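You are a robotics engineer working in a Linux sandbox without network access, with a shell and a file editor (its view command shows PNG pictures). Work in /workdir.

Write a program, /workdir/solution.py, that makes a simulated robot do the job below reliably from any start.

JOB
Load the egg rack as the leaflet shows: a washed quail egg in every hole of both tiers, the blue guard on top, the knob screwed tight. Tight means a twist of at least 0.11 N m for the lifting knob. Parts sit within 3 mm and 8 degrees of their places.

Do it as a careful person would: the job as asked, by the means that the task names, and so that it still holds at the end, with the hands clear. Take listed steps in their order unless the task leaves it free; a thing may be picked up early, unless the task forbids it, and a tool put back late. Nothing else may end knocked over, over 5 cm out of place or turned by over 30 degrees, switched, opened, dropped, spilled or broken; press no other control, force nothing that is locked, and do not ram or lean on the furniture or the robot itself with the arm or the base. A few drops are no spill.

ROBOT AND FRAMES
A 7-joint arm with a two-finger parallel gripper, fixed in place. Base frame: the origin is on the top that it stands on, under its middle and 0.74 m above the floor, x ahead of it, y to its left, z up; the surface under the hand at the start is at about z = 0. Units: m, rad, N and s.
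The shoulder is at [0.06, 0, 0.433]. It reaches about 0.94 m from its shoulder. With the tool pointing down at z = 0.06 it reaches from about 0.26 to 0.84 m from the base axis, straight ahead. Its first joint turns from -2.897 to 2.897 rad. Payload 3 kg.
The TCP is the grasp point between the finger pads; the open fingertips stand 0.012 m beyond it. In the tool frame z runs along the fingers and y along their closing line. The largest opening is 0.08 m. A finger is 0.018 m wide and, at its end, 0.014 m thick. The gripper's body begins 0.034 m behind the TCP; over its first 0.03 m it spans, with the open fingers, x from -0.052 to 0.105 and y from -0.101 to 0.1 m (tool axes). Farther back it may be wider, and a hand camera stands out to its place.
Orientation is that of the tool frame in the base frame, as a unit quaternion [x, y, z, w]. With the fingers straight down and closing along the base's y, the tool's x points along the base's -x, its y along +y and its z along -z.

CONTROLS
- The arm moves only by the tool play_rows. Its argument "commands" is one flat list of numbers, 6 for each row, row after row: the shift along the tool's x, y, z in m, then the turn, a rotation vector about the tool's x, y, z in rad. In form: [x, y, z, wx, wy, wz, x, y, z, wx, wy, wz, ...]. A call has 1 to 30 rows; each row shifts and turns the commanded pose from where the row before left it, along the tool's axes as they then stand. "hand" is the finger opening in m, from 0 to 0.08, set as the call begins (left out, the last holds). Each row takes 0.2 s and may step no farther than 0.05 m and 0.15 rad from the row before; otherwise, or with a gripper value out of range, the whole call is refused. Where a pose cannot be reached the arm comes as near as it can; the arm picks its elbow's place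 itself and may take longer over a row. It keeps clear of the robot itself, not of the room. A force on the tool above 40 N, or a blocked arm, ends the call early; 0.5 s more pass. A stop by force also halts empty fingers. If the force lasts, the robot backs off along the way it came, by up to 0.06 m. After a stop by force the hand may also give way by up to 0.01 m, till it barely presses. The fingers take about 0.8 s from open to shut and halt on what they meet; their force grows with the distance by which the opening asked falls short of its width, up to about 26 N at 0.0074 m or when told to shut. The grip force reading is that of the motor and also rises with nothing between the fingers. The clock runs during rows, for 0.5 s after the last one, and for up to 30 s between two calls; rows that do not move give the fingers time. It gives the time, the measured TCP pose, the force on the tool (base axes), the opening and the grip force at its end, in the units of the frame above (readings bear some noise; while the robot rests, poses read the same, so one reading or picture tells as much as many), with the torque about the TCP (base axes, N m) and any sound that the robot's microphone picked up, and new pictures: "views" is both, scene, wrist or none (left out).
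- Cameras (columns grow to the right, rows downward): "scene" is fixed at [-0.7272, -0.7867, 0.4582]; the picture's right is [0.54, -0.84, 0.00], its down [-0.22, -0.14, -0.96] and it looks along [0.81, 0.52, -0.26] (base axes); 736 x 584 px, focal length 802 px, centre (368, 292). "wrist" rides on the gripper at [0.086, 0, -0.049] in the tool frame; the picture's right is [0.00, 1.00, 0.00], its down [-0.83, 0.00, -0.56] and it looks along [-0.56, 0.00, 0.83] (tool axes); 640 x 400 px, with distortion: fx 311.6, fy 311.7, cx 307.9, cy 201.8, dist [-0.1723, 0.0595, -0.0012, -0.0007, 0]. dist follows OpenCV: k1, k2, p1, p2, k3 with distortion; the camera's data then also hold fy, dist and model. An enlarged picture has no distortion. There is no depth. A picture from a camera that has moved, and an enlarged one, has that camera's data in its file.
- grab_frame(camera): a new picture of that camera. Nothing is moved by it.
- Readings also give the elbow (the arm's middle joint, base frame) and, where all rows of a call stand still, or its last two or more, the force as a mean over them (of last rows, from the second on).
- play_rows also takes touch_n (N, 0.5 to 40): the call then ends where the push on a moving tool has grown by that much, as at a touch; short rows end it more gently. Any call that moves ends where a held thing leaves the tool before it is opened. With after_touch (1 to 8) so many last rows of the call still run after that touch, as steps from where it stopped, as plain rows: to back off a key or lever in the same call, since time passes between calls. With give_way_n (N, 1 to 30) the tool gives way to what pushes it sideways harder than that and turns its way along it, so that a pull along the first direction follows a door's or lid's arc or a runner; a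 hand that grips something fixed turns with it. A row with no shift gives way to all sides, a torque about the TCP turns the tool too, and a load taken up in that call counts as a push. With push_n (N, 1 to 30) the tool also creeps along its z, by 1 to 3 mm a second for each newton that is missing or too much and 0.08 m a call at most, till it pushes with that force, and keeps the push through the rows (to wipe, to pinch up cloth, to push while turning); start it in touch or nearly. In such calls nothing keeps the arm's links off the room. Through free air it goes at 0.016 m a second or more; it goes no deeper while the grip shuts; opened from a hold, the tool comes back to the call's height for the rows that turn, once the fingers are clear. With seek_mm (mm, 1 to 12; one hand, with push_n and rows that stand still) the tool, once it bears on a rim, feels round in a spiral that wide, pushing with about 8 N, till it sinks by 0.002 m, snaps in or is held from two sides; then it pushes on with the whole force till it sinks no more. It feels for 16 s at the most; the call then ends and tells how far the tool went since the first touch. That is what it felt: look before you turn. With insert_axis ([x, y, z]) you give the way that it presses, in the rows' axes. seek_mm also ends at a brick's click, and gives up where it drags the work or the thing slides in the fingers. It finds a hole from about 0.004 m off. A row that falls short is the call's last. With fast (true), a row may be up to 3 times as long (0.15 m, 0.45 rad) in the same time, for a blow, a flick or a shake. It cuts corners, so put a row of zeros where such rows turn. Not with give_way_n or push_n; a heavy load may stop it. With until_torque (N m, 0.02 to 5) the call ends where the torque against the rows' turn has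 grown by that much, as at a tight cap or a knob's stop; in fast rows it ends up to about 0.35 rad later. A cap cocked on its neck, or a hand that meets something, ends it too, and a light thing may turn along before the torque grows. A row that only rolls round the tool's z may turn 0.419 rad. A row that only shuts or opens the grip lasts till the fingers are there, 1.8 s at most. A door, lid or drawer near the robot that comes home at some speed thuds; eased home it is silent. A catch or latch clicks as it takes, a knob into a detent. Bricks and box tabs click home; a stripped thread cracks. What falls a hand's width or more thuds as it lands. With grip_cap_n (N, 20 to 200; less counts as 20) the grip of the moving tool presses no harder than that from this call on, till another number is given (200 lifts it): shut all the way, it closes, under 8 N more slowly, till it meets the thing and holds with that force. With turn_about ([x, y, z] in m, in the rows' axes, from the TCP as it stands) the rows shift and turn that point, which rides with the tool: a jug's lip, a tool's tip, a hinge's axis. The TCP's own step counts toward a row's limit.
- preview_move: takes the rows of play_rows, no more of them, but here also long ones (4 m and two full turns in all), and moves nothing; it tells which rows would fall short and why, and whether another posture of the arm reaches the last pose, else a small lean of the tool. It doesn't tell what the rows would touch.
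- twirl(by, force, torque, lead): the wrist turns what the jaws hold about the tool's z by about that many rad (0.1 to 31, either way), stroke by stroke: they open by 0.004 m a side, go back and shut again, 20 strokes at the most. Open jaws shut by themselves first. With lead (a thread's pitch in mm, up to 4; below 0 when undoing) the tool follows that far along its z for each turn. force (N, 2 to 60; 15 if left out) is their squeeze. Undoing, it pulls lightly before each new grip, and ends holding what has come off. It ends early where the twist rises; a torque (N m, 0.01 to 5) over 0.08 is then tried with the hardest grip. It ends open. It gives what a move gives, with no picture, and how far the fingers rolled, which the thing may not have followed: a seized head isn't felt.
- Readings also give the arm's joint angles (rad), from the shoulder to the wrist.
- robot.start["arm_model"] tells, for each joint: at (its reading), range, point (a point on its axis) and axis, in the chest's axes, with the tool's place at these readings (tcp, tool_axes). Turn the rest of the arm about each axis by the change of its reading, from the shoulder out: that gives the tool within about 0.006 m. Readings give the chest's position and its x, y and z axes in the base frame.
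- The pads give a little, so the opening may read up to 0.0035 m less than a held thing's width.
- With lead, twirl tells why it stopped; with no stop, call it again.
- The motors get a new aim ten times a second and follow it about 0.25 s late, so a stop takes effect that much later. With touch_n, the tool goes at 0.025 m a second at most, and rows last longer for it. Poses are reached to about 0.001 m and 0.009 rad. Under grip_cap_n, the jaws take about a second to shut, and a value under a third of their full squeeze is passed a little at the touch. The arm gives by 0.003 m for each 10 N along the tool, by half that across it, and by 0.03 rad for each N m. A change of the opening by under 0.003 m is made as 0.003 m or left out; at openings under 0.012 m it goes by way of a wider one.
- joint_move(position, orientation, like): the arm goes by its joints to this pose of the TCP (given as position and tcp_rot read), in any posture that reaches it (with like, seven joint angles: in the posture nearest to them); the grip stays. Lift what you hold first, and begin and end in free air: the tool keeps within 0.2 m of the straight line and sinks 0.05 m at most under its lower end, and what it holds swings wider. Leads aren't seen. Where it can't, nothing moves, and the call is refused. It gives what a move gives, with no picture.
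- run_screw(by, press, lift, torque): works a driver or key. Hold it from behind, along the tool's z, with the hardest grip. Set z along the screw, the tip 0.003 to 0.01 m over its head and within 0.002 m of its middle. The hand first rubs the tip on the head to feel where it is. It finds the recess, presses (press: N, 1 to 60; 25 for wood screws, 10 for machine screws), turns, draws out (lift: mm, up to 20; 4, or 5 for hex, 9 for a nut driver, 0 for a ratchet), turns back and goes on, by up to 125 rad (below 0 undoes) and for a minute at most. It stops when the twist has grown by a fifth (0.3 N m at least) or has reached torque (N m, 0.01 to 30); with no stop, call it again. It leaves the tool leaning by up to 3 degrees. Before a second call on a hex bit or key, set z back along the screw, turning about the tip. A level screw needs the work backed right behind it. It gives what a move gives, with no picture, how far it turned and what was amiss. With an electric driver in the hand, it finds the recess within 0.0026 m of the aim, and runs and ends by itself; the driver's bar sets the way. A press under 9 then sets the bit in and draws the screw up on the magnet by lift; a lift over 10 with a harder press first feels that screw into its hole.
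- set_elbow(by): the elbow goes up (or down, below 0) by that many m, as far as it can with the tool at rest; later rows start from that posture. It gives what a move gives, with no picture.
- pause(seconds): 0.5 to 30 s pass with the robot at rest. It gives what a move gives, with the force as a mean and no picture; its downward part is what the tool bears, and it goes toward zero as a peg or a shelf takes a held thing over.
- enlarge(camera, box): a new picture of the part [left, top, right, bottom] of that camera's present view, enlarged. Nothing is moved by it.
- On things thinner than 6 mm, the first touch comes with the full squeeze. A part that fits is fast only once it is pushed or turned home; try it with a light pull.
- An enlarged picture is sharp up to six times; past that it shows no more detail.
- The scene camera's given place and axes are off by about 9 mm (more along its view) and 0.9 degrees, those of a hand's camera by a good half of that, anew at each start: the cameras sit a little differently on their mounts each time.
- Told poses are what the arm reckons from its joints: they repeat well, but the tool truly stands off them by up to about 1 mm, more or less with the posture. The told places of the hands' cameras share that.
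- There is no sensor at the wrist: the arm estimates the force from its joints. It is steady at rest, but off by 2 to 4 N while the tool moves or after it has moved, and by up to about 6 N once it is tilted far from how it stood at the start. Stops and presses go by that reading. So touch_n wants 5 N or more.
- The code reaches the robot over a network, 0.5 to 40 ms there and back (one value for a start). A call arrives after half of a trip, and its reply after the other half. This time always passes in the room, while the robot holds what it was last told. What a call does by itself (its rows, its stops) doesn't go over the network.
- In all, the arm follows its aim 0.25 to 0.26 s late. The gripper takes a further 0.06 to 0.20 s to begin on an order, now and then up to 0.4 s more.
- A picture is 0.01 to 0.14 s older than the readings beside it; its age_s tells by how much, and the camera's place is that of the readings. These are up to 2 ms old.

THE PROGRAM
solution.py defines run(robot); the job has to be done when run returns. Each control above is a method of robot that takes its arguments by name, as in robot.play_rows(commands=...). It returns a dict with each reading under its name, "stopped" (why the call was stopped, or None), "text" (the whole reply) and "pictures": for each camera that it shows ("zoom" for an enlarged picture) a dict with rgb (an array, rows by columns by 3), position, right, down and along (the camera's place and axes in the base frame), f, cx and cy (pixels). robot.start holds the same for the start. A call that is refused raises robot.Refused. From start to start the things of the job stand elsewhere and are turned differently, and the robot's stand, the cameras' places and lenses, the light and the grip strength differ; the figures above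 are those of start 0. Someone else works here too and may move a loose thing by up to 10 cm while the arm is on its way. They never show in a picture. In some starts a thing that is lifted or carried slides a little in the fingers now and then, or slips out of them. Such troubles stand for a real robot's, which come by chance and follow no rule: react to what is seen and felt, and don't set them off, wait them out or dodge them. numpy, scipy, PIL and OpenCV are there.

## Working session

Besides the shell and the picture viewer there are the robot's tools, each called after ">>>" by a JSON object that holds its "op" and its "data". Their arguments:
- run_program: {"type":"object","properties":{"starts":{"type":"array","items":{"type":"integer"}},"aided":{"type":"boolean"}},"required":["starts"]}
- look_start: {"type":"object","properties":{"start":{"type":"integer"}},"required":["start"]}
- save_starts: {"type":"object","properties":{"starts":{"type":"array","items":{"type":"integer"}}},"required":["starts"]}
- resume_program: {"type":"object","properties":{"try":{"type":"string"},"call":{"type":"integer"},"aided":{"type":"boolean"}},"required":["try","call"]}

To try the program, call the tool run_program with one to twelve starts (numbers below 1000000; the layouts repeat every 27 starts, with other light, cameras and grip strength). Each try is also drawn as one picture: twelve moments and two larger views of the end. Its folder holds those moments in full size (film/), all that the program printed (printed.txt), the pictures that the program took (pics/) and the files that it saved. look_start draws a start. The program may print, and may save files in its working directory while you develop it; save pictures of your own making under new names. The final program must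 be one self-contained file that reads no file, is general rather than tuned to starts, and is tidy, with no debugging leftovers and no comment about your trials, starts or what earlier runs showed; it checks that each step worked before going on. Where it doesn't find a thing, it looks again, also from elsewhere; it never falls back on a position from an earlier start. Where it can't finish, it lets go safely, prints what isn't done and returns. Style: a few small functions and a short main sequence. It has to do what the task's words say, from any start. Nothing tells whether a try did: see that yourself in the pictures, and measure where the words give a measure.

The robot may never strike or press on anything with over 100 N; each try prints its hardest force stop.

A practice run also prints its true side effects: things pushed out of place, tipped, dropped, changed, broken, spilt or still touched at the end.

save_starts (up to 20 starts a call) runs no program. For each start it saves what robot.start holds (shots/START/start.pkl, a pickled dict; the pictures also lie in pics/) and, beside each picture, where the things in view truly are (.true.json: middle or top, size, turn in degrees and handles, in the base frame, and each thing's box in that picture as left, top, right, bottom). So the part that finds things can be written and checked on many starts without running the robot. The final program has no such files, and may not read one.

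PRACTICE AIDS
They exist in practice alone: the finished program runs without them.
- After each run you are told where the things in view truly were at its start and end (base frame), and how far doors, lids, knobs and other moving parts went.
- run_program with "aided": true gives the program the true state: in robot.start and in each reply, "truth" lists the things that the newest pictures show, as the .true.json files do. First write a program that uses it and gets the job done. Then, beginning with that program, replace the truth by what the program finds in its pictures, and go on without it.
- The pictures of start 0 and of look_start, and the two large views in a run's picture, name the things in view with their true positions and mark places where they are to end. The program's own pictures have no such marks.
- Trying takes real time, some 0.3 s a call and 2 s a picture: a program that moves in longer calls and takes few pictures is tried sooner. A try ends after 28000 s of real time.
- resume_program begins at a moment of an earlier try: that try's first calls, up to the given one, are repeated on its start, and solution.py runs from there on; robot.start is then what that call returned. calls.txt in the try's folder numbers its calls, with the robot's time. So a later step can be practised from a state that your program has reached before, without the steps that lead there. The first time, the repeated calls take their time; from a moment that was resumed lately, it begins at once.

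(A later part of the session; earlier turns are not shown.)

View /workdir/v/a.png

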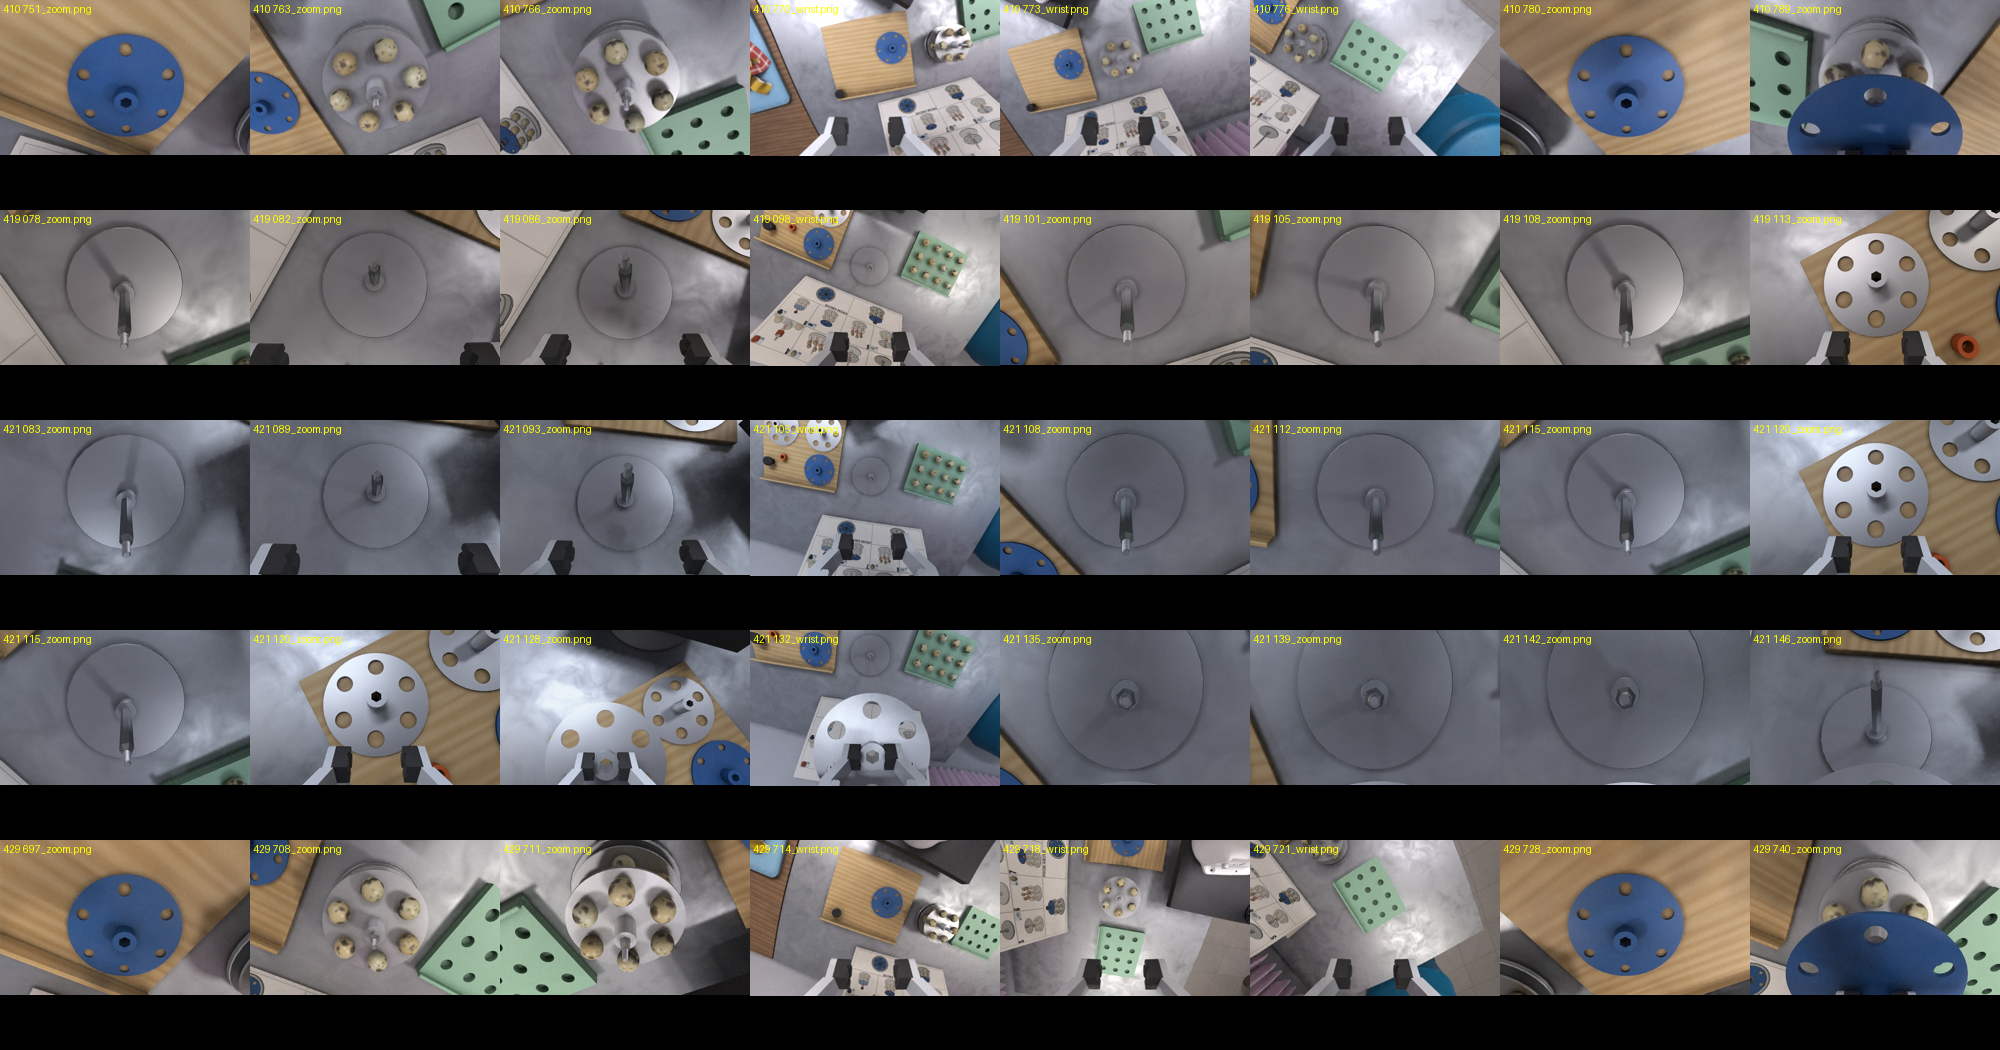

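```bash
cd /workdir && python3 - <<'E'
import glob,os,json
for run,n in [('410',751),('429',697)]:
    calls=[l.split() for l in open(f'runs/116_start{run}/calls.txt')]
    pics=sorted([p for p in glob.glob(f'runs/116_start{run}/pics/*.png') if not os.path.basename(p).startswith('000')],key=lambda p:int(os.path.basename(p).split('_')[0]))
    shots=[i for i,c in enumerate(calls) if c[3] in('enlarge','grab_frame')]
    k=[int(os.path.basename(p).split('_')[0]) for p in pics].index(n)
    print(run,len(pics),len(shots)); i=shots[k]
    print(' | '.join(' '.join([c[0],c[1],c[3]]) for c in calls[i-1:i+13]))
    i=shots[k+6]
    print('second:',' | '.join(' '.join([c[0],c[1],c[3]]) for c in calls[i-1:i+13]))
E
cmp solution.py dev/final_f.py && python3 dev/lint.py; grep -nE "open\(|truth|pickle|imwrite|\.save" solution.py
```

```text
410 146 146
699 829.0 pause | 700 829.0 enlarge | 701 829.5 preview_move | 702 830.8 play_rows | 703 832.5 play_rows | 704 833.7 play_rows | 705 834.8 play_rows | 706 836.7 play_rows | 707 837.8 pause | 708 839.1 joint_move | 709 841.4 joint_move | 710 842.4 pause | 711 842.5 enlarge | 712 845.3 joint_move
second: 727 865.4 pause | 728 865.4 enlarge | 729 865.8 preview_move | 730 867.2 play_rows | 731 868.9 play_rows | 732 869.8 play_rows | 733 871.8 play_rows | 734 872.9 joint_move | 735 874.6 joint_move | 736 875.6 pause | 737 875.6 enlarge | 738 877.3 pause | 739 877.3 enlarge | 740 879.4 play_rows
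429 132 132
645 794.0 pause | 646 794.0 enlarge | 647 794.5 preview_move | 648 795.8 play_rows | 649 797.6 play_rows | 650 798.7 play_rows | 651 799.8 play_rows | 652 801.8 play_rows | 653 802.8 pause | 654 804.3 joint_move | 655 806.0 joint_move | 656 807.1 pause | 657 807.1 enlarge | 658 811.2 joint_move
second: 675 835.0 pause | 676 835.1 enlarge | 677 835.5 preview_move | 678 836.8 play_rows | 679 838.7 play_rows | 680 839.7 play_rows | 681 841.6 play_rows | 682 843.9 joint_move | 683 845.5 joint_move | 684 847.1 joint_move | 685 849.6 joint_move | 686 850.5 joint_move | 687 851.5 pause | 688 851.5 enlarge
unused local pads_outline eye 246
unused local outline_scores score 567
```

```bash
cd /workdir && sed -n '975,978p;548,569p' solution.py; cmp solution.py runs/116_start410/solution.py && echo identical_to_tested
```

```text
def outline_scores(shape, view, grid, yaws):
    """How well the shape's level edges match the picture, for each yaw and point of the grid."""
    cell = np.linalg.norm(grid[0, 1] - grid[0, 0])
    outline = shape.outline(None)
    half = int(np.linalg.norm(outline[..., :2], axis=2).max() / cell) + 3
    levels = outline[:, 0, 2].round(4)
    scores = np.zeros((len(yaws), *grid.shape[:2]), np.float32)
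    for level in np.unique(levels):
        image, valid = view.from_above(grid, shape.rest + level)
        slope = cv2.Sobel(image, -1, 1, 0) + 1j * cv2.Sobel(image, -1, 0, 1)
        field = np.sum(slope ** 2, 2) / (np.sum(abs(slope) ** 2, 2) + 1500) * valid
        field = cv2.GaussianBlur(np.dstack([field.real, field.imag]).astype(np.float32), (0, 0), 0.7)
        field = cv2.copyMakeBorder(field, half, half, half, half, cv2.BORDER_CONSTANT)
        for score, yaw in zip(scores, yaws):
            ends = outline[levels == level, :, :2] @ [1, 1j] * np.exp(1j * yaw) / cell + half * (1 + 1j)
            normal = -np.exp(2j * np.angle(ends[:, 1] - ends[:, 0]))
            pattern = np.zeros((2 * half + 1, 2 * half + 1, 2), np.float32)
            np.add.at(pattern, (np.rint(ends[:, 0].imag).astype(int), np.rint(ends[:, 0].real).astype(int)),
                      np.c_[normal.real, normal.imag])
            score += cv2.matchTemplate(field, pattern, cv2.TM_CCORR) / len(outline)
    return scores

    def check(self, stopped):
        if stopped:
            raise Trouble("the arm was stopped: " + stopped)

identical_to_tested
```

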